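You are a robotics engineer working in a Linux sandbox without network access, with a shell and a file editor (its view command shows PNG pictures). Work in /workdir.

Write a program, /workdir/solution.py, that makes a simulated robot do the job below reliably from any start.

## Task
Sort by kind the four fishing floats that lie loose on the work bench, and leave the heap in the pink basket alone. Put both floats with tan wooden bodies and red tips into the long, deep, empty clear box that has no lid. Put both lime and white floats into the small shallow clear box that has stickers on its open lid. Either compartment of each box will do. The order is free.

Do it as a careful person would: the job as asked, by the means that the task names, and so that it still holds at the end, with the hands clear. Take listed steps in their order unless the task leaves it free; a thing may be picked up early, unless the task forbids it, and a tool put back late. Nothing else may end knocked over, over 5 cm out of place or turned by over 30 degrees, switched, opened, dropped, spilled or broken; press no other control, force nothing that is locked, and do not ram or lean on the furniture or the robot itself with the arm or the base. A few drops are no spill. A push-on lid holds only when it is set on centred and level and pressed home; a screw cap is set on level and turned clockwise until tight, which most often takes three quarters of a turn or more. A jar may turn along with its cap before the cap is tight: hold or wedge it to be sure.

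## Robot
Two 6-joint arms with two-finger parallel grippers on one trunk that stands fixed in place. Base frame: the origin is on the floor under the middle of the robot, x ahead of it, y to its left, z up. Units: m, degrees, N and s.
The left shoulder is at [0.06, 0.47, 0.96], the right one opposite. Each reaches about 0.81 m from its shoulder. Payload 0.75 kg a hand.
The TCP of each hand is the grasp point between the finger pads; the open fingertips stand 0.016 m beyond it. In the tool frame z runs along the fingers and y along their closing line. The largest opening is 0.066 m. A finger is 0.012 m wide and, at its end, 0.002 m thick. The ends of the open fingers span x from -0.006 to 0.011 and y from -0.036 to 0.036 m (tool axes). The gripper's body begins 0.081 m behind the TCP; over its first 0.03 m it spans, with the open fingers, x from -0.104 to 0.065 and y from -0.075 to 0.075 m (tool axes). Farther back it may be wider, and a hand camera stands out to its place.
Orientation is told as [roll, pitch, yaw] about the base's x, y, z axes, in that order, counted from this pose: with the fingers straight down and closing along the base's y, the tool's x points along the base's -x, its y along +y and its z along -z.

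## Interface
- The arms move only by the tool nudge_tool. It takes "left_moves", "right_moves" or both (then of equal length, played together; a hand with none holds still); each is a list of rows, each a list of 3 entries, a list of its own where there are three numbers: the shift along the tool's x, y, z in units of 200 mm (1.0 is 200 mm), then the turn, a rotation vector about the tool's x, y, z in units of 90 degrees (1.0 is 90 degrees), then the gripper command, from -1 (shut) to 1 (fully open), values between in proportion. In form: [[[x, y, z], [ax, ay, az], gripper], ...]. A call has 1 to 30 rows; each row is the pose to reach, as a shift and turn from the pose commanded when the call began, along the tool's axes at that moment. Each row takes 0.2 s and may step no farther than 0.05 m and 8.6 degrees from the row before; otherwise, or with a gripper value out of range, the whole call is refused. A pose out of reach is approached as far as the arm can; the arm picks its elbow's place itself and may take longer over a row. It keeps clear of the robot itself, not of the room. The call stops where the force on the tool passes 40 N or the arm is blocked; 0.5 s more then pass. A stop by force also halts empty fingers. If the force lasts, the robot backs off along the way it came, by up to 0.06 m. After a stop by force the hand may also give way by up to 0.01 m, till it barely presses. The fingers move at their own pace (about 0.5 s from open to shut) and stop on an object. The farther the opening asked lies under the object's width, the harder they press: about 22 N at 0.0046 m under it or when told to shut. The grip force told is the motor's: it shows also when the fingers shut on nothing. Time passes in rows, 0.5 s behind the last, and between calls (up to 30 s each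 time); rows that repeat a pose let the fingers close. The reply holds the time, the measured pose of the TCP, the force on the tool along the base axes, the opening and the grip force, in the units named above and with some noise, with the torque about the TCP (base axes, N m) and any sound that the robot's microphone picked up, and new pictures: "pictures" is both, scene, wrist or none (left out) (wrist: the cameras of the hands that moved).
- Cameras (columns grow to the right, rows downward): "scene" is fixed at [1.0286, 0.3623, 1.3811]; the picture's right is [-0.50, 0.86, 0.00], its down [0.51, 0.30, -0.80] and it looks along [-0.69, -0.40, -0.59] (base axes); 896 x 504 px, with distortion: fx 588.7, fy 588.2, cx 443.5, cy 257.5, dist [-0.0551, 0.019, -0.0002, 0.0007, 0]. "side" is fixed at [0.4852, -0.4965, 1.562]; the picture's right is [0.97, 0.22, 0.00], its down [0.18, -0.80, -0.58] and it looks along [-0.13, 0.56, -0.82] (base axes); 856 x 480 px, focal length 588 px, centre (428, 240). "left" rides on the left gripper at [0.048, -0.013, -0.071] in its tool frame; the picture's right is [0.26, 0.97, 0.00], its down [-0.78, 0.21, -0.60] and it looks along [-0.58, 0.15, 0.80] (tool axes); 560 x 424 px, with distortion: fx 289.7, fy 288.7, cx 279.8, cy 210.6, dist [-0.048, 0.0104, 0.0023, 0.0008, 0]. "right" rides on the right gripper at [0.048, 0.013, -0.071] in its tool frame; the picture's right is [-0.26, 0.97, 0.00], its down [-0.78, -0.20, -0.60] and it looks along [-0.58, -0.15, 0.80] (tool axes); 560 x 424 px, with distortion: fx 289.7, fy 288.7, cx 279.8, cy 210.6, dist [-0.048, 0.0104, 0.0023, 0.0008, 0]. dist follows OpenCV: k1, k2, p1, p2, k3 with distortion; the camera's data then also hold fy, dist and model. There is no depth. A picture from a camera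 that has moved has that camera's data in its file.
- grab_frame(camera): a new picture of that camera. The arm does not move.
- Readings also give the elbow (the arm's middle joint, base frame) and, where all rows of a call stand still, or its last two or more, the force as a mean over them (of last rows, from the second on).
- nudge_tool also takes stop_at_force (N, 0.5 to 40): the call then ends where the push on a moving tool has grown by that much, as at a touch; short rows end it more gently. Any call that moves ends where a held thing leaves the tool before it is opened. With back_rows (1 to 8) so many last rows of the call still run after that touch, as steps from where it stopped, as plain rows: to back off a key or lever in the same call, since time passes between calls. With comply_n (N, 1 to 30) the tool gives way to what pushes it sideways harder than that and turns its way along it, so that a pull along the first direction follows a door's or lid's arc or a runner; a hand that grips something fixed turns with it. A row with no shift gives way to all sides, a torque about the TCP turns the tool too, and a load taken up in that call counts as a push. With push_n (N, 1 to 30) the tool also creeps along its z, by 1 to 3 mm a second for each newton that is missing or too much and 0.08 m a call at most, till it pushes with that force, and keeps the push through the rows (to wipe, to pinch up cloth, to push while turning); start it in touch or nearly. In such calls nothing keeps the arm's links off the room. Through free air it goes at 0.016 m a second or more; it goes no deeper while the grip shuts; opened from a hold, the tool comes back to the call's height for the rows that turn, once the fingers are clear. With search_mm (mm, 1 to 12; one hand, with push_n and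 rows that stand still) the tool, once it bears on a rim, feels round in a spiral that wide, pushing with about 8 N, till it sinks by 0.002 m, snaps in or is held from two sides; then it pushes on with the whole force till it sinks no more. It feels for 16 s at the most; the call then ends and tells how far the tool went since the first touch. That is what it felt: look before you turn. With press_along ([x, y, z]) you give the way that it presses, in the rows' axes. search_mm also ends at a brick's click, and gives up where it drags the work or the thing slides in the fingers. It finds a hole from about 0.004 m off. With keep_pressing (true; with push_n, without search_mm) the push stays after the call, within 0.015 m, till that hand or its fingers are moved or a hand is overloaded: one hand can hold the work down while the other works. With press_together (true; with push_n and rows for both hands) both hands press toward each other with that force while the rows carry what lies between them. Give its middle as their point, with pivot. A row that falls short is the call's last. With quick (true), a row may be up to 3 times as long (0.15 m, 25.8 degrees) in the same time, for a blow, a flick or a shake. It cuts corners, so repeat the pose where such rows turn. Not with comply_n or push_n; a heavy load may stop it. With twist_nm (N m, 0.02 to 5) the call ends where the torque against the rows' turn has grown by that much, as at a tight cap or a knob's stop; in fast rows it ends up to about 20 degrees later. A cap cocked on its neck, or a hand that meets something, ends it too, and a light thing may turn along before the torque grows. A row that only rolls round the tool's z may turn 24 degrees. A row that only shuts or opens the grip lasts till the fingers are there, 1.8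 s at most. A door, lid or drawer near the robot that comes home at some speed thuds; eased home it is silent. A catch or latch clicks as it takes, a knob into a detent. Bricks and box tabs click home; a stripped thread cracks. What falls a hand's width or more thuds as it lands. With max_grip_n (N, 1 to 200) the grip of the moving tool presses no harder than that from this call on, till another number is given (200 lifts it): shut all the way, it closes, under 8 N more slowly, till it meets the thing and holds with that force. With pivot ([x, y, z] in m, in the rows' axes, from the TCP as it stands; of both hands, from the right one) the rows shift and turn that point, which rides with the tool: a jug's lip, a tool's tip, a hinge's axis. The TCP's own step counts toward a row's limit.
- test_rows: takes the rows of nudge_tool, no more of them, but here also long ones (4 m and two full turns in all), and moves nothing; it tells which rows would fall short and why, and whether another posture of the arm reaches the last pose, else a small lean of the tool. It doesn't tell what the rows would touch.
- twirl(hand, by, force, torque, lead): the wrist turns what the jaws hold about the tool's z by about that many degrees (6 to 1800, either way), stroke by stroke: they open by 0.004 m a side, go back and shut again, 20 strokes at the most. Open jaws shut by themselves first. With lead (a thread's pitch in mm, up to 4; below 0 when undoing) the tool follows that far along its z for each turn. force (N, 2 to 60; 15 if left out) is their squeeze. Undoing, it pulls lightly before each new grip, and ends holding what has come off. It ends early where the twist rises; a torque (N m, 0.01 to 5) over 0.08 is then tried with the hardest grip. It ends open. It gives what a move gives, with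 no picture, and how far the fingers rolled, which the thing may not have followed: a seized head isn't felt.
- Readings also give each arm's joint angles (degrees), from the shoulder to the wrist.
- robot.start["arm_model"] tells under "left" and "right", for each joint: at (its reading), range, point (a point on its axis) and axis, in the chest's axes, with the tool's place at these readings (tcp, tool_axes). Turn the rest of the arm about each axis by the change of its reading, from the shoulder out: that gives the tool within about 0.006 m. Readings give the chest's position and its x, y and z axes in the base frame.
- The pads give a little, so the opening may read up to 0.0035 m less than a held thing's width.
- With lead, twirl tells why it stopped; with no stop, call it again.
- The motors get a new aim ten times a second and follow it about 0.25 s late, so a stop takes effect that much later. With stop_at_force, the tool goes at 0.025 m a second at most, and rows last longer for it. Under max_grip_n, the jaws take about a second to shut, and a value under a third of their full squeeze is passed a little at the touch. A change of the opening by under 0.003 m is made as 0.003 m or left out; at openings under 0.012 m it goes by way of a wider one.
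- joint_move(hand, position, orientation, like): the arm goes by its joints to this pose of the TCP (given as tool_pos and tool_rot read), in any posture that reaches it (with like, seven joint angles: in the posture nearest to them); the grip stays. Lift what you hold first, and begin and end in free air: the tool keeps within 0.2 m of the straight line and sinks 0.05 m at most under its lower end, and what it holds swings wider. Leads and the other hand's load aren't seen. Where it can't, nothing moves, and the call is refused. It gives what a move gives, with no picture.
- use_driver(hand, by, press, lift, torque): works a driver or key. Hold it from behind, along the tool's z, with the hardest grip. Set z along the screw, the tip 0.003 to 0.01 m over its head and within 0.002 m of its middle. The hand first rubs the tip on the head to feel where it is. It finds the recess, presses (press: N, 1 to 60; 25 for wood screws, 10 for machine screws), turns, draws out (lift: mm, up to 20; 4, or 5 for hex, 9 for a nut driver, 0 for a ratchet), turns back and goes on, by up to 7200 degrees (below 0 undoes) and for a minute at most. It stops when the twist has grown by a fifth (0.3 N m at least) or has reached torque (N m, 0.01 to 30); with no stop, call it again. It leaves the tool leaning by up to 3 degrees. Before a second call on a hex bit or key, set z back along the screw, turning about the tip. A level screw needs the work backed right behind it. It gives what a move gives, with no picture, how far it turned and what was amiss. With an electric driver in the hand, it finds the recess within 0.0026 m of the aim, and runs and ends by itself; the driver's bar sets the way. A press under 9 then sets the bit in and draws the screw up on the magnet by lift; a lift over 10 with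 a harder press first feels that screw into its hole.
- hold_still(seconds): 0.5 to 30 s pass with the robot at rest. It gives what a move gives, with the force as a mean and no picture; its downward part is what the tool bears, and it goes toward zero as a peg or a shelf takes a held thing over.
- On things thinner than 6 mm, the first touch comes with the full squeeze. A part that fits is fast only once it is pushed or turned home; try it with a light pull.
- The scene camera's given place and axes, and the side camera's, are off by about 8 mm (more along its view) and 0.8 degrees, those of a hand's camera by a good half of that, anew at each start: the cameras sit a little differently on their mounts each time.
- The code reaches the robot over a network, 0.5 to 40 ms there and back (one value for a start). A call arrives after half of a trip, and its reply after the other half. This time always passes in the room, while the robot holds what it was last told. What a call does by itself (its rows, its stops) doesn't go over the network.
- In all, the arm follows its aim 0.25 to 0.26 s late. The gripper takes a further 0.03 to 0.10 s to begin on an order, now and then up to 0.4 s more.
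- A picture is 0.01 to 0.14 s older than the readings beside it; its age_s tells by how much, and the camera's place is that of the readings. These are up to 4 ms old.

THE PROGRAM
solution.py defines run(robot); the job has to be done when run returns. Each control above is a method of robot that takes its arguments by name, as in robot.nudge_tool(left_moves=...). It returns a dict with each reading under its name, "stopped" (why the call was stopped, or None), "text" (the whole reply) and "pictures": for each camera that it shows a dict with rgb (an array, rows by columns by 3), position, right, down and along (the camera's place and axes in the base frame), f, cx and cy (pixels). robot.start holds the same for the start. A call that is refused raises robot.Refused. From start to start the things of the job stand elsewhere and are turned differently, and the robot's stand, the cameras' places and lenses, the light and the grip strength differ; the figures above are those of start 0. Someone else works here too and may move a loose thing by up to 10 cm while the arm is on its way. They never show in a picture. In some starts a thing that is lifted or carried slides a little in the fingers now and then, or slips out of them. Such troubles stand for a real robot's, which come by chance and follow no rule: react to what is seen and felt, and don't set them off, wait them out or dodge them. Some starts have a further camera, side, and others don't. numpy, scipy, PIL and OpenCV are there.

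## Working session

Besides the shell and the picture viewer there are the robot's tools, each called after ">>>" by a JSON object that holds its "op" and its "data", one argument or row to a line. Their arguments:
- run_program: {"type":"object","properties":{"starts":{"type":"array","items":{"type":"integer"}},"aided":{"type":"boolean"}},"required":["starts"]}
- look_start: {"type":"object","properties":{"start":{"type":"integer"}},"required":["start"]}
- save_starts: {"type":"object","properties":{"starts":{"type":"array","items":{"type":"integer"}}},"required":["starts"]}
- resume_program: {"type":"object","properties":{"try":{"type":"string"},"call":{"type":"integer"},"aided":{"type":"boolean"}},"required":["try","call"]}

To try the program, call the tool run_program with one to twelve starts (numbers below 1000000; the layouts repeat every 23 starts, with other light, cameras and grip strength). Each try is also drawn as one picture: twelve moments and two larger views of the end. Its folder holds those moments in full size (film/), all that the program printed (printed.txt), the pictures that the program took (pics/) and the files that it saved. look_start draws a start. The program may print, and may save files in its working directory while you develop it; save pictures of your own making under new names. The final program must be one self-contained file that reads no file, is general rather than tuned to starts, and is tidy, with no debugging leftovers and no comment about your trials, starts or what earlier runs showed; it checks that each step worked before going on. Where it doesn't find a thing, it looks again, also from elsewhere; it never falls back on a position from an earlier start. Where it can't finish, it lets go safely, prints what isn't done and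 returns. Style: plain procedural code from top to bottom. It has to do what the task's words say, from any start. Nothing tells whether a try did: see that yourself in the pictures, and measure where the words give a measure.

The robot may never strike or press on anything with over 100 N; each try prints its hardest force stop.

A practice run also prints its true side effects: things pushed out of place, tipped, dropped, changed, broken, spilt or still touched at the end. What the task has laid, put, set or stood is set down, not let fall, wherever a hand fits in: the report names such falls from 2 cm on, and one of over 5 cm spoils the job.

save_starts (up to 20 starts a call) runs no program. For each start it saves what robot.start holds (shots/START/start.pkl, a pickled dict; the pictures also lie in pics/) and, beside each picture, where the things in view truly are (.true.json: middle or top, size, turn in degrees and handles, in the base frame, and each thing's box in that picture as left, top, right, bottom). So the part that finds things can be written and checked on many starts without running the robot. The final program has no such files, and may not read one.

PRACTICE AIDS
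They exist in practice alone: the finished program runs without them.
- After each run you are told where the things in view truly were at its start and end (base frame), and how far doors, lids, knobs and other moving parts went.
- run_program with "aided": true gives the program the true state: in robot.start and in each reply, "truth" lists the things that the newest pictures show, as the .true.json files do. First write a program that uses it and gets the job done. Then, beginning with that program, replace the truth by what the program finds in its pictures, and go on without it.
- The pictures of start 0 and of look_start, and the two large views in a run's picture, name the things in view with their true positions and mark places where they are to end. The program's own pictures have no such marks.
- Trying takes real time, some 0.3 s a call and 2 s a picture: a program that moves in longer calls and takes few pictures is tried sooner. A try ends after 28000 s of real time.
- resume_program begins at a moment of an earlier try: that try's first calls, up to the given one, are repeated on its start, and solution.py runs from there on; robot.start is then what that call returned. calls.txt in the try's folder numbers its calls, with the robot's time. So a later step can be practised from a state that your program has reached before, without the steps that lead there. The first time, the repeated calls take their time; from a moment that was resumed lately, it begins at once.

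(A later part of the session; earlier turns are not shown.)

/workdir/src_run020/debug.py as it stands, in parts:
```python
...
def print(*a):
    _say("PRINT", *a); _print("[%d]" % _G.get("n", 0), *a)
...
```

View /workdir/view_121_holdups.png

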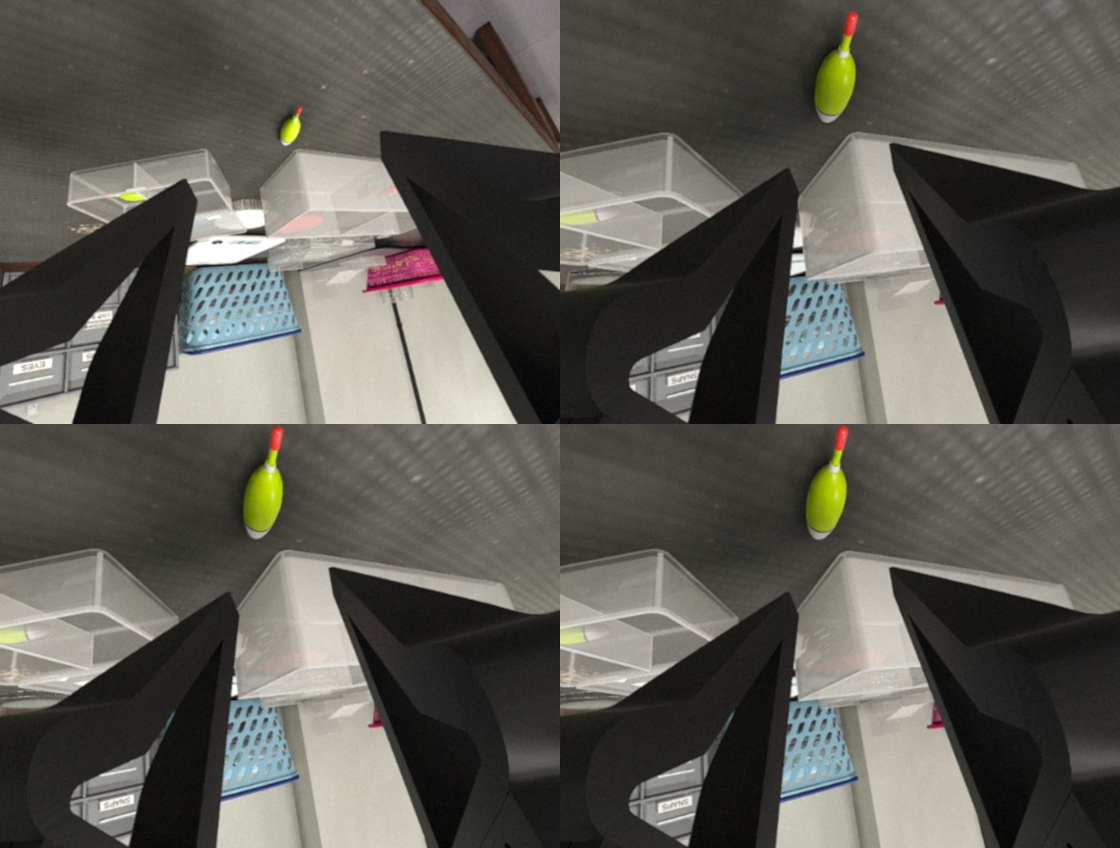

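```bash
cd /workdir && cat build.sh; cat src/debug.py; cat tr.sh; grep -n "^def drive" -B2 -A75 solution.py; grep -n "^def run" -A90 solution.py
```

```text
#!/bin/bash
# ./build.sh [debug [hidden,cameras] | final]
cd /workdir; cat src/p[0-9].py > sol.py
if [ "$1" = debug ]; then cat sol.py <(sed "s/@HIDE@/$2/" src/debug.py) > solution.py; elif [ "$1" = final ]; then cp sol.py solution.py; fi


# ================================================================== DEBUG ONLY
import pickle as _pk, time as _tm, traceback as _tb
_HIDE = "@HIDE@".split(",")
_LOG, _TXT = [], []
_G = {}
def _say(*a):
    _TXT.append("[%3d %5.1f] " % (_G.get("n", 0), _G.get("t", 0)) + " ".join(str(x) for x in a))
_print = print
def print(*a):
    _say("PRINT", *a); _print("[%d]" % _G.get("n", 0), *a)
def _slim(r):
    d = {k: v for k, v in r.items() if k not in ("pictures",)}
    d["pictures"] = {k: dict(p, rgb=cv2.imencode(".jpg", p["rgb"], [1, 97, cv2.IMWRITE_JPEG_SAMPLING_FACTOR, cv2.IMWRITE_JPEG_SAMPLING_FACTOR_444])[1]) for k, p in (r.get("pictures") or {}).items()}
    return d
class _Robot:
    def __init__(s, r):
        s.r = r; s.Refused = r.Refused
        s.start = dict(r.start, pictures={k: v for k, v in r.start["pictures"].items() if k not in _HIDE})
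        _LOG.append(("start", None, _slim(r.start), None)); s.truth(r.start)
    def truth(s, r):
        for t in r.get("truth") or []:
            if "float" in t["name"] or t["name"].endswith("box"):
                key = (t["name"], tuple(t["centre"]))
                if key not in _G.setdefault("tr", set()):
                    _G["tr"].add(key); _say("   TRUTH", t["name"], t["centre"], t["yaw"], t["tilt"])
    def fumble(s, kw):
        w = _G["w"]; hand = "left" if "left_moves" in kw else "right"; rows = kw[hand + "_moves"]; arm = w["arm"][hand]
        rng = _G.setdefault("rng", np.random.default_rng(int(abs(s.start["pictures"]["left"]["f"]) * 1e3)))
        if not arm["held"] or len(rows) < 14 or rows[0][2] > -1 or _G.get("drops", 0) >= 2: return None
        tcp, axes = pose_at(w, hand, arm["aim"]); o, t = box_pose(w, "shallow")
        P = np.array([(tcp + axes @ (np.array(r[0]) * 0.2) - o) @ t for r in rows])
        over = np.flatnonzero((abs(P[:, 0]) < 0.045) & (P[:, 1] > 0.065) & (P[:, 1] < 0.12))
        if len(over) and not _G.get("lid"): k = over[len(over) // 2] + 1; _G["lid"] = True
        elif rng.random() < 0.3: k = int(rng.integers(3, len(rows)))
        else: return None
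        _G["drops"] = _G.get("drops", 0) + 1
        s.r.nudge_tool(**{hand + "_moves": rows[:k]})
        s.r.nudge_tool(**{hand + "_moves": [[[0, 0, 0], [0, 0, 0], -0.4]] * 2})
        r = s.r.nudge_tool(**{hand + "_moves": [[[0, 0, 0], [0, 0, 0], -1]] * 2})
        _say("FUMBLE", hand, k, len(rows), _mm(P[k - 1]))
        return dict(r, stopped="the held thing has left the tool")
    def __getattr__(s, name):
        def call(**kw):
            try:
                r = s.fumble(kw) if name == "nudge_tool" and "drop" in _HIDE else None
                r = r or getattr(s.r, name)(**kw)
            except s.r.Refused as e:
                _say("REFUSED", name, e); raise
            _G["n"] = _G.get("n", 0) + 1; _G["t"] = r.get("t", _G.get("t", 0))
            w = _G.get("w")
            _LOG.append((name, kw, _slim(r), w and dict(x=w["x"].copy(), cov=w["cov"].astype(np.float64) if name == "grab_frame" else None, found=set(w["found"]), calibrated=set(w["calibrated"]), held={h: a["held"] for h, a in w["arm"].items()})))
            if r.get("stopped"): _say("STOPPED", r["stopped"])
            for line in r["text"].split("\n"):
                if "sound" in line or "heard" in line: _say("SOUND", line)
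            s.truth(r)
            return r
        return call
def _mm(v): return np.round(np.asarray(v) * 1000, 1)
def _wrap(name, show):
    f = globals()[name]
    def g(*a, **k):
        t0 = _tm.process_time()
        r = f(*a, **k)
        s = show(r, *a, **k)
        if s is not None: _say(name, s, "(%.1fs)" % (_tm.process_time() - t0))
        return r
    globals()[name] = g
def _nw(r, *a): _G["w"] = r
_wrap("new_world", _nw)
def _fl(f): return f and "%s %s %.0f L%.2f S%.1f" % (f["kind"], _mm(f["centre"]), f["yaw"] / DEG, f["likeness"], f["strength"])
def _drive(r, robot, w, h, aims):
    e = true_pose(w, h)[0] - pose_at(w, h, aims[-1])[0]
    return "%s n%d at %s err %s dq %s F %s w %.4f" % (h, len(aims), _mm(true_pose(w, h)[0]).round(), _mm(e), np.round((read_joints(w, h) - aims[-1]) / DEG, 1), w["reading"][h + "_contact_force"], w["reading"][h + "_width"])
_wrap("drive", _drive)
_wrap("set_fingers", lambda r, robot, w, h, o: "%s %.3f -> %.4f %.1fN z %.1f" % (h, o, w["reading"][h + "_width"], w["reading"][h + "_grasp_force"], true_pose(w, h)[0][2] * 1000))
_wrap("lower", lambda r, *a: "short %.1f" % (r * 1000))
_wrap("see_floats", lambda r, w, s, a: s["name"] + " " + " | ".join(_fl(f) for f in r))
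_wrap("see_held_float", lambda r, w, s, h: "%s -> %s" % ((_mm(h["centre"]), h["axis"].round(2)), r and (_mm(r["centre"]), r["axis"].round(2), round(r["likeness"], 2))))
_wrap("match_known_box", lambda r, w, s, b: "%s %s %d/%d x%d %.2f" % (s["name"], b, r["count"], r["expected"], r["crossed"], r["score"]))
_wrap("search_box", lambda r, w, s, b, a: "%s %s %d/%d %.2f %s" % (s["name"], b, r["count"], r["expected"], r["score"], np.round(r.get("pose", np.zeros(3)) / [.001, .001, DEG])))
def _ab(r, w, s, b, t):
    return "%s%s %s play %s" % (b, " NEW" if "pose" in t else "", np.round(w["x"][w["slot"][b]] / [.001, .001, DEG], 1), np.round(w["x"][w["slot"]["play"]] / np.r_[[.001] * 3, [DEG] * 3], 1))
_wrap("absorb_box", _ab)
def _arm(w, h): return np.round(w["x"][w["slot"][h]] / np.r_[[DEG] * 6, [.001] * 6, [DEG] * 3], 1)
_wrap("calibrate", lambda r, robot, w, h: "%s %s" % (h, _arm(w, h)))
_wrap("calibrate_mount", lambda r, w, s: "%s %s" % (r, _arm(w, s[0]["name"])[9:]))
def _gs(g): return "%s g %.1f %s" % (g["hand"], g["cost"], np.round(g["choice"] / [DEG, DEG, DEG, .001]))
def _rs(r): return "r %.1f %s %s fall %.0f" % (r["cost"], r["box"] or r["spot"].round(3), np.round(r["choice"] / [DEG, DEG, DEG, .001, .001, .001]), r["fall"] * 1000)
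_wrap("plan_transfer", lambda r, *a: _gs(r[0]) + " " + _rs(r[1]))
_wrap("plan_grasp", lambda r, w, h, t, f, near=None: None if near is None else _gs(r))
_wrap("plan_release", lambda r, w, h, held, b, spot=None, near=None: None if near is None else _rs(r))
_wrap("plan_sidestep", lambda r, *a: "%s" % _mm(r) if r.any() else None)
_wrap("carry_height", lambda r, *a: "%.3f" % r)
_run = run
def run(robot):
    np.set_printoptions(suppress=True, linewidth=200)
    try:
        _run(_Robot(robot))
    except BaseException:
        _say(_tb.format_exc()); _print(_tb.format_exc()[-700:])
    finally:
        w = _G.get("w")
        if w:
            for h in w["arm"]: _say(h, _arm(w, h))
        _say("cpu %.0f" % _tm.process_time())
        open("trace.txt", "w").write("\n".join(_TXT) + "\n")
        _pk.dump(_LOG, open("log.pkl", "wb"))
#!/bin/bash
# tr.sh RUNDIR [from to]
grep -v "match_known\|absorb_box\|search_box" /workdir/runs/$1*/trace.txt | sed 's/ dq \[[^]]*\]//; s/ ([0-9.]*s)$//; s/  */ /g' | awk -F'[][ ]+' -v a=${2:-0} -v b=${3:-9999} '($2>=a && $2<=b) || $2==""' | cut -c1-170
955-
956-
957:def drive(robot, world, hand, aims):
958-    """Move through these motor angles. On a stretched arm friction alone may trip the force limit; then it goes on."""
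959-    arm = world["arm"][hand]
960-    for _ in range(5):
961-        stopped = send(robot, world, hand, commands_for(world, hand, aims))
962-        if not stopped:
963-            arm["aim"] = aims[-1]
964-            return
965-        if "force" not in stopped or wrist_distance(world, hand, *true_pose(world, hand)) < EASY_REACH - 0.03:
966-            break
967-        nearest = np.abs(np.array(aims) - arm["aim"]).sum(1).argmin()
968-        aims = aims[min(nearest + 1, len(aims) - 1):]
969-    raise Setback(stopped)
970-
971-
972-def relax(robot, world, hand):
973-    """Rest the arm where it is, so that it presses on nothing."""
974-    arm = world["arm"][hand]
975-    arm["aim"] = read_joints(world, hand)
976-    rest = arm["aim"] + leads(world, hand, arm["aim"]).mean(0)
977-    send(robot, world, hand, list(np.linspace(arm["command"], rest, 4)[1:]))
978-
979-
980-def set_fingers(robot, world, hand, opening):
981-    arm = world["arm"][hand]
982-    arm["opening"] = opening
983-    if all(send(robot, world, hand, [arm["command"]] * 3, max_grip_n=GRIP_FORCE) for _ in range(3)):
984-        raise Setback(f"the {hand} fingers keep being stopped")
985-
986-
987-def is_holding(world, hand):
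988-    return world["arm"][hand]["opening"] == 0 and 0.003 < world["reading"][hand + "_width"] < 0.018
989-
990-
991-def line(world, hand, start, end):
992-    """Poses from start to end, easing in and out, with the wrist on a straight course over the bench."""
993-    q0, q1 = posture(world, hand, *start), posture(world, hand, *end)
994-    pace = 0.014 if min(start[0][2], end[0][2]) < TRAVEL_HEIGHT - 0.01 else 0.028
995-    count = 2 + int(1.3 * max(np.linalg.norm(end[0] - start[0]) / pace, np.abs(q1 - q0).max() / (6 * DEG)))
996-    even = np.arange(1, count + 1) / count
997-    poses = []
998-    for share in 0.4 * even + 0.6 * even ** 2 * (3 - 2 * even):
999-        axes = pose_at(world, hand, q0 + share * (q1 - q0))[1]
1000-        swing = (axes[:, 2] - (1 - share) * start[1][:, 2] - share * end[1][:, 2]) * [WRIST_TO_TCP, WRIST_TO_TCP, 0]
1001-        poses.append((start[0] + share * (end[0] - start[0]) + swing, axes))
1002-    return poses
1003-
1004-
1005-def lean_to_reach(world, hand, pose, pivot, reach):
1006-    """A pose, leaned outward about a pivot as far as it takes to bring the wrist within reach."""
1007-    step = turn_by(unit(np.cross(pivot - shoulder(world, hand), UP)) * DEG)
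1008-    tcp, axes = pose
1009-    for _ in range(55):
1010-        if wrist_distance(world, hand, tcp, axes) <= reach:
1011-            break
1012-        tcp, axes = pivot + step @ (tcp - pivot), step @ axes
1013-    return tcp, axes
1014-
1015-
1016-def above(pose, height):
1017-    return pose[0] + UP * height, pose[1]
1018-
1019-
1020-def raised(world, hand, pose, height):
1021-    """The pose straight above the given one, unless that is at this height already."""
1022-    tcp = np.r_[pose[0][:2], max(pose[0][2], height)]
1023-    return lean_to_reach(world, hand, (tcp, pose[1]), tcp, WRIST_REACH + 0.003)
1024-
1025-
1026-def follow(robot, world, hand, corners):
1027-    """Move through these poses, from where the hand is."""
1028-    corners = [pose_at(world, hand, world["arm"][hand]["aim"])] + corners
1029-    poses = [pose for a, b in zip(corners, corners[1:]) for pose in line(world, hand, a, b)]
1030-    drive(robot, world, hand, [posture(world, hand, *pose) for pose in poses])
1031-    if np.linalg.norm(true_pose(world, hand)[0] - pose_at(world, hand, world["arm"][hand]["aim"])[0]) > 0.012:
1032-        take_over(robot, world)
1634:def run(robot):
1635-    world = new_world(robot.start)
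1636-    take_over(robot, world)
1637-    setbacks, done = 0, False
1638-    for _ in range(ROUNDS):
1639-        try:
1640-            free_hands(robot, world)
1641-            if setbacks and setbacks % PATIENCE == 0:
1642-                world.update(first_beliefs())
1643-            strays = find_strays(robot, world)
1644-            done = not strays
1645-            if done:
1646-                break
1647-            move_float(robot, world, strays[setbacks % len(strays)])
1648-            setbacks = 0
1649-        except (Setback, robot.Refused) as setback:
1650-            print("setback:", setback)
1651-            setbacks += 1
1652-            if setbacks == 3 * PATIENCE:
1653-                break
1654-    if not stand_clear(robot, world):
1655-        print("not done: the hands couldn't be taken clear")
1656-    print("sorted:" if done else "not done, last seen:",
1657-          ", ".join(f"{count} of {FLOATS_OF_A_KIND} {kind} floats in the {FLOATS[kind]['box']} box"
1658-                    for kind, count in world["sorted"].items()))
```

```bash
cd /workdir && ./build.sh debug && tail -3 solution.py
```

```text
        _say("cpu %.0f" % _tm.process_time())
        open("trace.txt", "w").write("\n".join(_TXT) + "\n")
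        _pk.dump(_LOG, open("log.pkl", "wb"))
```

>>> {"op": "run_program", "data": {
  "starts": [121]
}}

```text
start 121: the program ran to its end; ended at 356 s after 179 calls; force stops 0; side effects: none; picture: runs/021_start121/film.png
truly, at the start (base frame, m): wooden float middle [0.582, 0.302, 0.766], turned -139.0 degrees; deep sorting box middle [0.607, 0.105, 0.791], turned 57.0 degrees; wooden float middle [0.517, 0.161, 0.766], turned -164.0 degrees; large lime float middle [0.465, 0.039, 0.767], turned 161.0 degrees; labelled sorting box middle [0.516, -0.1, 0.775], turned -95.0 degrees; large lime float middle [0.331, -0.054, 0.767], turned -135.0 degrees; labelled sorting box lid middle [0.608, -0.107, 0.785], turned to 179.5 degrees (shut 0.0, open 182.0); white jar lid middle [0.654, -0.046, 0.767], turned -135.0 degrees; scale tare button middle [0.731, -0.116, 0.779], slid to -0.0 (shut 0.0, open 0.002)
truly, at the end (base frame, m): wooden float middle [0.656, 0.151, 0.769], turned -36.0 degrees; deep sorting box middle [0.61, 0.109, 0.791], turned 57.0 degrees; wooden float middle [0.589, 0.049, 0.769], turned 138.0 degrees; large lime float middle [0.526, -0.074, 0.77], turned -130.0 degrees; labelled sorting box middle [0.516, -0.1, 0.775], turned -94.0 degrees; large lime float middle [0.521, -0.13, 0.77], turned -126.0 degrees; dish cloth middle [0.474, -0.575, 0.801], its own corners [[0.465, -0.41, 0.801], [0.312, -0.578, 0.802], [0.481, -0.733, 0.801], [0.633, -0.565, 0.801]], 100% lying open; test glass middle [0.707, -0.311, 0.822], turned -135.0 degrees
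truly, parts that move: labelled sorting box lid turns from 0 (shut) to 182 (open) degrees: 179.5 at the start, 179.5 to 179.5 on the way, 179.5 at the end; scale tare button slides from 0 (shut) to 2 (open) mm: -0 at the start, -0 to -0 on the way, -0 at the end; swivel box lid turns from 0 (shut) to 182 (open) degrees: -0 at the start, -0 to -0 on the way, -0 at the end
[56] a lime float is set down in the shallow box
[96] a wooden float is set down in the deep box
[134] a wooden float is set down in the deep box
[170] a lime float is set down in the shallow box
[179] sorted: 2 of 2 wooden floats in the deep box, 2 of 2 lime floats in the shallow box
```

```bash
cd /workdir && ./build.sh final && cmp solution.py final_run020.py; grep -v "match_known\|search_box" runs/021_start121/trace.txt | sed 's/ ([0-9.]*s)$//; s/  */ /g' | awk -F'[][ ]+' '($2>=96 && $2<=175)' | cut -c1-200
```

```text
[ 96 188.1] absorb_box deep [602.6 101.4 56.8] play [ 0.1 0.2 -0.3 0. 0. 0. ]
[ 96 188.1] see_floats left wooden [515.4 158.2 766.4] 196 L0.95 S0.8 | lime [465.5 34.3 766.4] 163 L0.98 S1.0 | wooden [651. 143.9 769.4] 324 L0.86 S0.6
[ 96 188.1] PRINT a wooden float is set down in the deep box
[ 97 193.3] drive left n16 at [ 330. 420. 1000.] err [ 0.2 -0.2 -0. ] dq [ 0.1 -0.1 0.1 -0.1 -0.2 -0.2] F [11.9, -4.5, 1.5] w 0.0658
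[ 99 193.3] absorb_box deep [602.8 101.7 56.8] play [-0.1 -0.2 -0.1 0. 0. 0. ]
[ 99 193.3] absorb_box shallow [ 511. -103.4 -94.7] play [-0. -0. 0. 0. 0. 0.]
[ 99 193.3] see_floats scene wooden [649.4 144.4 769.4] 322 L0.89 S0.6 | lime [463.1 33.1 766.4] 162 L0.91 S0.8 | wooden [513.7 158.2 766.4] 196 L0.87 S0.6 | lime [ 517.3 -132.1 769.4] 236 L0.85 S0.7
[ 99 193.3] absorb_box deep [602.8 101.2 56.7] play [-0.1 0.1 -0.1 0. 0. 0. ]
[ 99 193.3] absorb_box shallow [ 510.7 -103.4 -94.6] play [-0. 0. -0.1 -0. 0. 0. ]
[ 99 193.3] see_floats side lime [ 516.5 -129.9 769.4] 235 L0.92 S0.7 | lime [462.4 34.1 766.4] 162 L0.92 S0.8 | wooden [648.3 144.5 769.4] 324 L0.85 S0.6 | wooden [512.2 157.9 766.4] 195 L0.87 S0.6
[ 99 193.3] plan_transfer left g 0.3 [ -3. -0. -10. 29.] r 3.8 deep [ 8. -6. 29. -62. -13. 4.] fall 7
[100 207.6] drive left n16 at [451. 145. 897.] err [ 0.6 1.2 -0.9] dq [-0.2 0.1 -0.1 0.2 0.2 -0.3] F [-13.3, 13.1, -1.8] w 0.0658
[101 207.6] absorb_box deep [602.8 101.6 56.7] play [-0.5 -0.2 0.6 0. -0. -0. ]
[101 207.6] see_floats left wooden [514.1 158.4 766.4] 195 L0.95 S0.8 | lime [465.2 35.3 766.4] 156 L0.75 S1.1 | wooden [651.5 144.2 769.4] 323 L0.79 S0.4
[101 207.6] plan_grasp left g 0.4 [ -3. -0. -10. 29.]
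[102 211.6] drive left n12 at [516. 160. 816.] err [-0.2 0.9 0.2] dq [-0.1 -0.2 0.3 0.1 -0.2 -0.1] F [2.8, -3.3, 4.3] w 0.0282
[103 211.6] see_floats left wooden [513.6 158.6 766.4] 195 L0.94 S0.9
[103 211.6] plan_grasp left g 0.3 [ -3. -0. -10. 29.]
[104 213.7] drive left n5 at [515. 160. 793.] err [-0.5 0.8 0.3] dq [-0.1 -0.2 0.4 0.2 -0.2 -0. ] F [3.9, -2.4, 5.4] w 0.0282
[105 214.7] drive left n1 at [516. 160. 786.] err [-0. 0.4 1. ] dq [-0.1 -0.2 0.1 0.2 -0. -0.1] F [1.2, -1.7, 4.1] w 0.0282
[106 215.7] drive left n1 at [515. 160. 781.] err [-0.3 0.5 0.6] dq [-0.1 -0.2 0.2 0.2 -0.1 -0.1] F [0.4, -1.6, 4.9] w 0.0282
[107 216.6] drive left n1 at [515. 160. 778.] err [-0.7 1. 0.8] dq [-0.1 -0.2 0.2 0.1 0.1 -0. ] F [-7.5, 4.5, 6.1] w 0.0281
[108 217.6] drive left n1 at [516. 160. 778.] err [-0.2 0.6 3.3] dq [-0.1 -0.5 0.2 0.2 0.2 -0.1] F [-1.6, -0.1, 9.4] w 0.0278
[109 218.5] drive left n1 at [516. 159. 778.] err [0. 0.4 5.7] dq [-0.1 -0.7 0.1 0.3 0.5 -0.2] F [0.4, -1.8, 11.3] w 0.0276
[110 219.7] lower short 8.6
[111 221.6] set_fingers left 0.000 -> 0.0112 13.1N z 777.9
[112 223.2] drive left n4 at [515. 160. 808.] err [-0.4 0.9 0.6] dq [-0.2 -0.2 0.2 0.4 0. -0.3] F [-0.2, 1.0, -8.1] w 0.0112
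[113 223.2] see_held_float (array([ 4. , -0. , 10.4]), array([ 0.99, -0. , -0.17])) -> (array([5. , 0. , 9.7]), array([ 0.97, -0. , -0.23]), np.float64(0.89))
[113 223.2] plan_release r 3.7 deep [ 7. -6. 29. -59. -12. 4.] fall 6
[113 223.2] carry_height 0.860
[114 228.3] drive left n19 at [581. 48. 861.] err [0. 0.9 0.7] dq [-0. -0.2 0.3 -0.2 -0.1 0. ] F [-21.1, 15.9, 1.5] w 0.0112
[115 228.3] absorb_box deep [602.9 101.8 56.7] play [-0.1 -0.2 -0.1 0. -0. -0. ]
[116 228.3] absorb_box deep [603. 101.5 56.7] play [-0. 0.1 -0. -0. 0. -0. ]
[117 228.3] see_held_float (array([5. , 0. , 9.7]), array([ 0.97, -0. , -0.23])) -> (array([6.5, 0. , 8.5]), array([ 0.97, 0.01, -0.25]), np.float64(0.8))
[117 228.3] absorb_box deep [603.2 100.9 56.8] play [-0.3 0.6 0.7 0.1 0. 0. ]
[117 228.3] absorb_box shallow [ 511.6 -103.6 -94.8] play [-0.4 0.5 0.7 0.2 0.1 0. ]
[117 228.3] plan_release r 3.2 deep [ 7. -5. 30. -58. -12. 3.] fall 6
[117 228.3] carry_height 0.860
[118 232.5] drive left n4 at [583. 46. 851.] err [-0.5 -0.5 -1.2] dq [ 0.1 0.3 -0.5 -0.3 0.5 0.1] F [6.8, -3.4, 5.2] w 0.0112
[119 233.5] drive left n1 at [583. 45. 843.] err [ 0.2 -0.6 0.2] dq [ 0.1 0.2 -0.5 -0.3 0.4 0.2] F [4.8, -3.9, 5.0] w 0.0112
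[120 234.4] drive left n1 at [583. 45. 834.] err [ 0.2 -0.9 -0. ] dq [ 0.1 0.4 -0.8 -0.3 0.7 0.1] F [1.0, -1.2, 6.0] w 0.0112
[121 235.4] drive left n1 at [584. 45. 826.] err [ 0.3 -1.1 0.7] dq [ 0.1 0.2 -0.6 -0.2 0.4 0. ] F [4.9, -3.0, 5.5] w 0.0112
[122 236.3] drive left n1 at [582. 46. 816.] err [-1. -0.3 0.5] dq [ 0.1 -0.1 0.1 -0.2 0.1 -0.1] F [3.9, -2.6, 5.9] w 0.0112
[123 237.3] drive left n1 at [582. 46. 807.] err [-1.3 -0.6 0.1] dq [ 0.1 -0.2 0.3 -0.1 -0.1 -0.3] F [3.8, -2.9, 5.1] w 0.0112
[124 238.3] drive left n1 at [581. 46. 798.] err [-2.3 -0.2 -2.3] dq [ 0.1 -0. 0.4 -0. -0. -0.3] F [-4.1, 2.8, 5.4] w 0.0112
[125 239.2] drive left n1 at [582. 46. 795.] err [-1.7 -0.4 -1.1] dq [ 0.1 -0. 0.2 -0. 0.1 -0.3] F [-1.8, 1.2, 4.0] w 0.0112
[126 240.2] drive left n1 at [581. 46. 793.] err [-1.8 -0.6 -0. ] dq [ 0.1 -0.2 0.4 -0. -0. -0.3] F [-0.7, -0.2, 4.6] w 0.0112
[127 241.1] drive left n1 at [580. 47. 786.] err [-3.4 0.6 -5.2] dq [ 0.1 0.2 0.5 -0. 0.1 -0.3] F [-21.6, 15.1, 4.4] w 0.0112
[128 242.1] drive left n1 at [581. 46. 785.] err [-2.4 -0.2 -2.9] dq [ 0.2 0.1 0.2 -0.1 0.1 -0.1] F [-2.7, 1.6, 4.1] w 0.0112
[129 243.1] drive left n1 at [581. 46. 784.] err [-2.2 -0.2 -2.2] dq [ 0.1 0.1 0.1 -0.1 0.2 -0.1] F [-20.9, 15.0, 6.1] w 0.0112
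[129 243.1] lower short -2.2
[130 244.4] set_fingers left 0.021 -> 0.0211 0.0N z 784.4
[131 247.0] drive left n9 at [581. 46. 870.] err [ 0.2 1.1 -0.1] dq [-0.1 -0.1 0.2 0. -0. 0.2] F [-0.4, 2.0, -7.9] w 0.0213
[132 248.5] set_fingers left 0.066 -> 0.0660 0.1N z 874.8
[133 251.1] drive left n9 at [514. 162. 952.] err [-0.4 0.7 0.9] dq [-0.1 -0.1 0.1 0.2 0.2 -0.2] F [5.9, -4.9, -4.2] w 0.0660
[134 251.1] absorb_box deep [603.4 101.7 56.7] play [-0.5 -1. 0. -0.3 0.1 -0.2]
[134 251.1] see_floats left lime [464.4 34. 766.4] 162 L0.97 S1.0 | wooden [585.1 44.2 769.4] 138 L0.91 S0.7 | wooden [652.1 146.9 769.4] 324 L0.86 S0.6
[134 251.1] PRINT a wooden float is set down in the deep box
[135 256.0] drive left n16 at [ 330. 420. 1000.] err [-0. 0.3 -0.3] dq [-0.1 -0.2 0.2 0.1 -0.3 -0.2] F [13.1, -4.0, 1.4] w 0.0660
[137 256.0] absorb_box deep [603.6 102. 56.7] play [-0.2 -0.3 -0.1 -0.1 0.1 -0. ]
[137 256.0] absorb_box shallow [ 511.2 -104. -94.7] play [-0.3 -0.5 0.1 -0. 0. 0. ]
[137 256.0] see_floats scene wooden [651.2 146.8 769.4] 323 L0.89 S0.6 | lime [463.4 32.9 766.4] 162 L0.91 S0.8 | wooden [584.7 43.4 769.4] 140 L0.88 S0.6 | lime [ 517.7 -132. 769.4] 236 L0.85 S0.7
[137 256.0] absorb_box deep [604.3 102.6 56.7] play [-0.1 -0.1 -0. -0.1 0. 0.1]
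[137 256.0] absorb_box shallow [ 510.7 -104.6 -94.6] play [-0.2 -0.1 -0.3 -0. 0. 0.1]
[137 256.0] see_floats side lime [ 516.7 -130. 769.4] 235 L0.92 S0.7 | lime [462.6 34. 766.4] 162 L0.91 S0.8 | wooden [650.2 147.1 769.4] 324 L0.85 S0.6 | wooden [584. 44.2 769.4] 138 L0.84 S0.6
[137 256.0] plan_transfer right g 4.0 [ 23. -0. -35. 34.] r 1.7 shallow [ 14. -0. 16. -35. 12. 2.] fall 5
[138 276.6] drive right n22 at [350. 22. 869.] err [-0.5 -1.7 -0.9] dq [-0.1 -0.3 0.7 0.1 -0.4 0.5] F [-5.6, -19.5, 1.0] w 0.0660
[139 276.6] absorb_box deep [604.1 103.7 56.6] play [-0.1 -0.6 -0.2 -0. 0. -0.2]
[139 276.6] absorb_box shallow [ 510.4 -105. -94.6] play [ 0.1 -0.4 -0.3 -0. 0. -0.1]
[139 276.6] see_floats right lime [466.3 33.2 766.4] 160 L0.92 S0.8 | wooden [589.5 42.6 769.4] 134 L0.80 S0.1
[139 276.6] plan_grasp right g 4.4 [ 24. 0. -36. 34.]
[140 283.3] drive right n13 at [462. 32. 817.] err [-0.1 -0.8 0.8] dq [ 0. -0.2 0.2 -0.1 0.1 0.1] F [3.0, 6.3, 4.9] w 0.0352
[141 283.3] absorb_box deep [604.2 103.6 56.6] play [-0. -0.4 0.1 -0. -0. -0.1]
[141 283.3] absorb_box shallow [ 510.6 -104.7 -94.7] play [-0.2 -0.4 0.2 -0. -0. -0.1]
[141 283.3] see_floats right lime [464.3 32.8 766.4] 161 L0.93 S0.9
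[141 283.3] plan_grasp right g 4.2 [ 23. 0. -36. 34.]
[142 286.2] drive right n5 at [461. 32. 794.] err [-0. -0. 0.9] dq [-0. -0.2 0.3 -0.1 -0.2 0.1] F [2.8, 6.4, 4.7] w 0.0352
[143 287.2] drive right n1 at [461. 33. 786.] err [-0. 0.8 -0.1] dq [-0. -0.1 0.2 0.1 -0.5 0.1] F [0.2, 3.6, 3.3] w 0.0352
[144 288.1] drive right n1 at [461. 34. 784.] err [0.4 1.3 2.1] dq [-0. -0.3 0.2 0.1 -0.5 0.2] F [-3.5, -6.1, 4.7] w 0.0352
[145 289.1] drive right n1 at [461. 33. 779.] err [0. 0.2 0.5] dq [-0.1 -0.2 0.3 0.2 -0.4 0.1] F [-13.3, -22.9, 5.7] w 0.0352
[146 290.0] drive right n1 at [461. 34. 779.] err [0.7 1.5 3.2] dq [-0.1 -0.3 -0.1 0.3 -0.2 -0.2] F [-15.1, -23.3, 8.1] w 0.0355
[147 291.0] drive right n1 at [462. 35. 779.] err [1.4 2.5 5.8] dq [-0. -0.5 -0.1 0.1 -0.3 0. ] F [-4.5, -3.7, 7.4] w 0.0355
[148 292.1] lower short 8.7
[149 294.5] set_fingers right 0.000 -> 0.0120 11.6N z 779.4
[150 296.0] drive right n4 at [460. 31. 808.] err [-0.7 -1.8 -0.5] dq [-0. -0.4 0.7 -0. -0.2 0.4] F [0.5, -2.6, -7.5] w 0.0120
[151 296.0] see_held_float (array([ 4. , 0. , 11.7]), array([ 0.81, 0. , -0.58])) -> (array([6.8, 0. , 9.9]), array([ 0.8 , -0.04, -0.59]), np.float64(0.8))
[151 296.0] plan_release r 2.5 shallow [ 13. 1. 16. -34. 12. 2.] fall 6
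[151 296.0] carry_height 0.830
[153 302.5] drive right n24 at [527. -68. 830.] err [-0.1 0.3 -0.2] dq [ 0. -0. 0.1 -0. -0.2 -0.2] F [0.6, 3.0, 4.7] w 0.0120
[154 302.5] absorb_box shallow [ 510.5 -105. -94.7] play [ 0.1 0.2 0.1 -0.1 0. 0. ]
[155 302.5] absorb_box shallow [ 510.5 -104.7 -94.6] play [-0. -0.1 -0. -0.1 0. -0. ]
[156 302.5] see_held_float (array([6.8, 0. , 9.9]), array([ 0.8 , -0.04, -0.59])) -> (array([ 6.7, 0. , 10.9]), array([ 0.81, -0.04, -0.59]), np.float64(0.83))
[156 302.5] absorb_box shallow [ 510.8 -104.5 -94.7] play [-0.1 -0.3 0.4 -0. -0.1 0. ]
[156 302.5] plan_release r 2.1 shallow [ 11. 1. 16. -34. 12. 2.] fall 6
[156 302.5] carry_height 0.830
[157 307.7] drive right n4 at [527. -69. 822.] err [ 0.1 -0.8 0.2] dq [-0. -0.3 0.6 -0.2 -0.5 0.2] F [3.7, 4.1, 5.5] w 0.0120
[158 308.7] drive right n1 at [527. -70. 812.] err [-0. -1.3 -1.3] dq [-0.1 -0.1 0.5 -0. -0.4 -0.1] F [-2.2, 0.6, 3.8] w 0.0120
[159 309.6] drive right n1 at [527. -70. 806.] err [ 0.2 -1. 0.5] dq [-0.1 -0.2 0.3 -0. -0.1 -0.1] F [1.6, 2.1, 4.8] w 0.0120
[160 310.6] drive right n1 at [527. -70. 799.] err [-0. -1.4 -1.4] dq [-0.1 0. 0.2 -0.1 -0.1 0. ] F [0.4, 2.0, 5.0] w 0.0120
[161 311.6] drive right n1 at [527. -70. 797.] err [ 0.4 -0.9 0.5] dq [-0.1 -0.2 0.3 0. -0.2 -0.2] F [4.3, 4.3, 4.8] w 0.0120
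[162 312.5] drive right n1 at [527. -70. 794.] err [-0.2 -1.4 0.4] dq [-0.1 -0.2 0.4 -0. -0. -0.2] F [0.5, 0.8, 5.1] w 0.0120
[163 313.4] drive right n1 at [527. -70. 790.] err [-0.1 -1.4 -1.2] dq [-0.1 0. 0.2 -0.1 -0. -0. ] F [0.2, -1.1, 4.0] w 0.0120
[164 314.4] drive right n1 at [527. -70. 788.] err [ 0.2 -1.2 -0.4] dq [-0.1 -0.1 0.2 -0.1 -0.1 -0.1] F [0.3, -0.3, 5.3] w 0.0120
[165 315.4] drive right n1 at [527. -70. 786.] err [-0.1 -1.1 -1.6] dq [-0. 0.1 0.1 -0.1 -0. -0. ] F [-2.6, -2.1, 4.9] w 0.0120
[165 315.4] lower short -1.6
[166 316.5] set_fingers right 0.021 -> 0.0210 0.0N z 786.0
[167 319.1] drive right n9 at [528. -69. 871.] err [0.8 0.5 1.3] dq [-0. 0.2 -0.7 -0. 0.5 0.3] F [0.5, 0.5, -7.8] w 0.0210
[168 320.6] set_fingers right 0.066 -> 0.0658 0.0N z 872.5
[169 323.2] drive right n9 at [ 440. -161. 961.] err [-0.5 -0.1 1.3] dq [ 0.1 -0.2 0. -0.3 0.1 0.4] F [12.7, 11.3, -0.7] w 0.0658
[170 323.2] absorb_box deep [604.4 103.9 56.7] play [-0.1 -0.1 -0.1 -0. 0. 0. ]
[170 323.2] absorb_box shallow [ 510.8 -104.5 -94.7] play [-0. 0. -0.2 -0. 0. 0. ]
[170 323.2] see_floats right lime [ 517.5 -131.3 769.4] 235 L0.96 S0.9 | lime [522.5 -75.9 769.4] 230 L0.96 S0.9 | wooden [585.3 44.6 769.4] 137 L0.84 S0.2
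[170 323.2] PRINT a lime float is set down in the shallow box
[171 329.0] drive right n14 at [ 310. -401. 999.] err [ 0.5 -1.2 -1. ] dq [-0.2 0.1 0.2 -0.2 -0.3 -0.4] F [12.7, 5.8, 1.3] w 0.0658
[173 329.0] absorb_box deep [604.5 104.1 56.7] play [-0.1 -0.2 -0.1 -0. 0. -0. ]
[173 329.0] absorb_box shallow [ 510.8 -104.5 -94.7] play [-0.1 -0.1 0. -0. 0. 0. ]
[173 329.0] see_floats scene wooden [651.1 146.6 769.4] 323 L0.89 S0.6 | wooden [584.6 43. 769.4] 140 L0.88 S0.6 | lime [522.6 -76.6 769.4] 230 L0.86 S0.8 | lime [ 517.3 -132.7 769.4] 236 L0.85 S0.7
[173 329.0] absorb_box deep [604.7 103.8 56.6] play [-0.1 0. -0. -0. 0. 0. ]
[173 329.0] absorb_box shallow [ 510.6 -104.6 -94.7] play [-0. 0. -0. -0. 0. 0.]
[173 329.0] see_floats side lime [521.2 -75.3 769.4] 231 L0.92 S0.7 | lime [ 516.6 -130.6 769.4] 235 L0.92 S0.7 | wooden [650.2 146.5 769.4] 324 L0.85 S0.6 | wooden [584. 43.7 769.4] 138 L0.84 S0.6
[174 340.9] drive left n17 at [519. 164. 952.] err [ 0.5 2.3 -0.8] dq [-0.3 -0.1 0.3 0.2 0. -0.3] F [-21.4, 14.5, -5.9] w 0.0660
[175 340.9] absorb_box deep [604.5 103.7 56.7] play [ 0.1 0. -0. -0.1 -0. 0. ]
[175 340.9] see_floats left wooden [585. 44. 769.4] 138 L0.90 S0.7 | wooden [651.8 146.4 769.4] 324 L0.86 S0.6
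```

```bash
cd /workdir && cat > solution.py <<'E'
def run(robot):
    r = robot.start
    print({k: r[k] for k in r if k.startswith("right_") or k in ("t", "stopped")})
E
sed -n 139,146p runs/020_start121/calls.txt
```

```text
139 288.0 s nudge_tool
140 288.0 s grab_frame
141 290.4 s nudge_tool
142 291.4 s nudge_tool
143 292.3 s nudge_tool
144 293.5 s nudge_tool
145 296.0 s nudge_tool
146 297.4 s nudge_tool
```

>>> {"op": "resume_program", "data": {
  "try": "020_start121",
  "call": 141
}}

```text
start 121: the program ran to its end; ended at 290 s after 0 calls; force stops 0; side effects: none; picture: runs/022_start121/film.png
truly, at the start (base frame, m): wooden float middle [0.582, 0.302, 0.766], turned -139.0 degrees; deep sorting box middle [0.607, 0.105, 0.791], turned 57.0 degrees; wooden float middle [0.517, 0.161, 0.766], turned -164.0 degrees; large lime float middle [0.465, 0.039, 0.767], turned 161.0 degrees; labelled sorting box middle [0.516, -0.1, 0.775], turned -95.0 degrees; large lime float middle [0.331, -0.054, 0.767], turned -135.0 degrees; labelled sorting box lid middle [0.608, -0.107, 0.785], turned to 179.5 degrees (shut 0.0, open 182.0); white jar lid middle [0.654, -0.046, 0.767], turned -135.0 degrees; scale tare button middle [0.731, -0.116, 0.779], slid to -0.0 (shut 0.0, open 0.002)
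truly, at the end (base frame, m): wooden float middle [0.646, 0.131, 0.769], turned 140.0 degrees; deep sorting box middle [0.607, 0.104, 0.791], turned 57.0 degrees; wooden float middle [0.658, 0.157, 0.769], turned 149.0 degrees; large lime float middle [0.465, 0.039, 0.767], turned 161.0 degrees; labelled sorting box middle [0.516, -0.1, 0.775], turned -95.0 degrees; large lime float middle [0.515, -0.129, 0.77], turned -120.0 degrees; labelled sorting box lid middle [0.608, -0.107, 0.785], turned to 179.6 degrees (shut 0.0, open 182.0); white jar lid middle [0.654, -0.046, 0.767], turned -135.0 degrees; red jar lid middle [0.728, 0.021, 0.767], turned -135.0 degrees; scale tare button middle [0.731, -0.116, 0.779], slid to -0.0 (shut 0.0, open 0.002); scale middle [0.831, -0.138, 0.769], turned -135.0 degrees; test glass middle [0.707, -0.311, 0.822], turned -135.0 degrees; mobile phone middle [0.87, 0.182, 0.764], turned -129.0 degrees; swivel bag middle [0.906, 0.025, 0.775], turned -47.0 degrees
truly, parts that move: labelled sorting box lid turns from 0 (shut) to 182 (open) degrees: 179.5 at the start, 179.5 to 179.6 on the way, 179.6 at the end; scale tare button slides from 0 (shut) to 2 (open) mm: -0 at the start, -0 to -0 on the way, -0 at the end; swivel box lid turns from 0 (shut) to 182 (open) degrees: -0 at the start, -0 to -0 on the way, -0 at the end
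{'stopped': None, 't': 290.4, 'right_tool_pos': [0.4582, 0.0435, 0.7942], 'right_tool_rot': [2.4, -36.3, 5.5], 'right_contact_force': [2.8, 5.7, 4.9], 'right_torque': [-0.26, 0.19, -0.25], 'right_width': 0.034, 'right_grasp_force': 0.0, 'right_joint angles': [60.3, 59.3, 0.0, 51.6, -36.6, 50.4, 73.1], 'right_elbow': [0.2032, -0.2199, 1.0621]}
```

>>> {"op": "resume_program", "data": {
  "try": "020_start121",
  "call": 142
}}

```text
start 121: the program ran to its end; ended at 291 s after 0 calls; force stops 0; side effects: none; picture: runs/023_start121/film.png
truly, at the start (base frame, m): wooden float middle [0.582, 0.302, 0.766], turned -139.0 degrees; deep sorting box middle [0.607, 0.105, 0.791], turned 57.0 degrees; wooden float middle [0.517, 0.161, 0.766], turned -164.0 degrees; large lime float middle [0.465, 0.039, 0.767], turned 161.0 degrees; labelled sorting box middle [0.516, -0.1, 0.775], turned -95.0 degrees; large lime float middle [0.331, -0.054, 0.767], turned -135.0 degrees; labelled sorting box lid middle [0.608, -0.107, 0.785], turned to 179.5 degrees (shut 0.0, open 182.0); white jar lid middle [0.654, -0.046, 0.767], turned -135.0 degrees; scale tare button middle [0.731, -0.116, 0.779], slid to -0.0 (shut 0.0, open 0.002)
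truly, at the end (base frame, m): wooden float middle [0.646, 0.131, 0.769], turned 140.0 degrees; deep sorting box middle [0.607, 0.104, 0.791], turned 57.0 degrees; wooden float middle [0.658, 0.157, 0.769], turned 149.0 degrees; large lime float middle [0.465, 0.039, 0.767], turned 161.0 degrees; labelled sorting box middle [0.516, -0.1, 0.775], turned -95.0 degrees; large lime float middle [0.515, -0.129, 0.77], turned -120.0 degrees; labelled sorting box lid middle [0.608, -0.107, 0.785], turned to 179.6 degrees (shut 0.0, open 182.0); white jar lid middle [0.654, -0.046, 0.767], turned -135.0 degrees; red jar lid middle [0.728, 0.021, 0.767], turned -135.0 degrees; scale tare button middle [0.731, -0.116, 0.779], slid to -0.0 (shut 0.0, open 0.002); scale middle [0.831, -0.138, 0.769], turned -135.0 degrees; test glass middle [0.707, -0.311, 0.822], turned -135.0 degrees; mobile phone middle [0.87, 0.182, 0.764], turned -129.0 degrees; swivel bag middle [0.906, 0.025, 0.775], turned -47.0 degrees
truly, parts that move: labelled sorting box lid turns from 0 (shut) to 182 (open) degrees: 179.5 at the start, 179.5 to 179.6 on the way, 179.6 at the end; scale tare button slides from 0 (shut) to 2 (open) mm: -0 at the start, -0 to -0 on the way, -0 at the end
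{'stopped': None, 't': 291.4, 'right_tool_pos': [0.4578, 0.0441, 0.7867], 'right_tool_rot': [2.4, -36.0, 5.5], 'right_contact_force': [-13.7, -22.3, 5.5], 'right_torque': [-0.31, -0.03, -0.15], 'right_width': 0.034, 'right_grasp_force': 0.0, 'right_joint angles': [60.3, 60.2, 0.0, 51.2, -36.4, 50.1, 73.3], 'right_elbow': [0.2042, -0.2179, 1.0571]}
```

>>> {"op": "resume_program", "data": {
  "try": "020_start121",
  "call": 143
}}

```text
start 121: the program ran to its end; ended at 292 s after 0 calls; force stops 0; side effects: none; picture: runs/024_start121/film.png
truly, at the start (base frame, m): wooden float middle [0.582, 0.302, 0.766], turned -139.0 degrees; deep sorting box middle [0.607, 0.105, 0.791], turned 57.0 degrees; wooden float middle [0.517, 0.161, 0.766], turned -164.0 degrees; large lime float middle [0.465, 0.039, 0.767], turned 161.0 degrees; labelled sorting box middle [0.516, -0.1, 0.775], turned -95.0 degrees; large lime float middle [0.331, -0.054, 0.767], turned -135.0 degrees; labelled sorting box lid middle [0.608, -0.107, 0.785], turned to 179.5 degrees (shut 0.0, open 182.0); white jar lid middle [0.654, -0.046, 0.767], turned -135.0 degrees; scale tare button middle [0.731, -0.116, 0.779], slid to -0.0 (shut 0.0, open 0.002)
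truly, at the end (base frame, m): wooden float middle [0.646, 0.131, 0.769], turned 140.0 degrees; deep sorting box middle [0.607, 0.104, 0.791], turned 57.0 degrees; wooden float middle [0.658, 0.157, 0.769], turned 149.0 degrees; large lime float middle [0.465, 0.039, 0.767], turned 161.0 degrees; labelled sorting box middle [0.516, -0.1, 0.775], turned -95.0 degrees; large lime float middle [0.515, -0.129, 0.77], turned -120.0 degrees; labelled sorting box lid middle [0.608, -0.107, 0.785], turned to 179.6 degrees (shut 0.0, open 182.0); white jar lid middle [0.654, -0.046, 0.767], turned -135.0 degrees; red jar lid middle [0.728, 0.021, 0.767], turned -135.0 degrees; scale tare button middle [0.731, -0.116, 0.779], slid to -0.0 (shut 0.0, open 0.002); scale middle [0.831, -0.138, 0.769], turned -135.0 degrees; test glass middle [0.707, -0.311, 0.822], turned -135.0 degrees; mobile phone middle [0.87, 0.182, 0.764], turned -129.0 degrees; swivel bag middle [0.906, 0.025, 0.775], turned -47.0 degrees
truly, parts that move: labelled sorting box lid turns from 0 (shut) to 182 (open) degrees: 179.5 at the start, 179.5 to 179.6 on the way, 179.6 at the end; scale tare button slides from 0 (shut) to 2 (open) mm: -0 at the start, -0 to -0 on the way, -0 at the end
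{'stopped': None, 't': 292.3, 'right_tool_pos': [0.459, 0.0463, 0.7858], 'right_tool_rot': [3.2, -36.5, 5.0], 'right_contact_force': [3.2, 7.1, 4.2], 'right_torque': [-0.26, 0.18, -0.25], 'right_width': 0.034, 'right_grasp_force': 0.0, 'right_joint angles': [60.3, 60.5, 0.0, 51.0, -36.9, 49.4, 74.0], 'right_elbow': [0.2042, -0.2179, 1.0561]}
```

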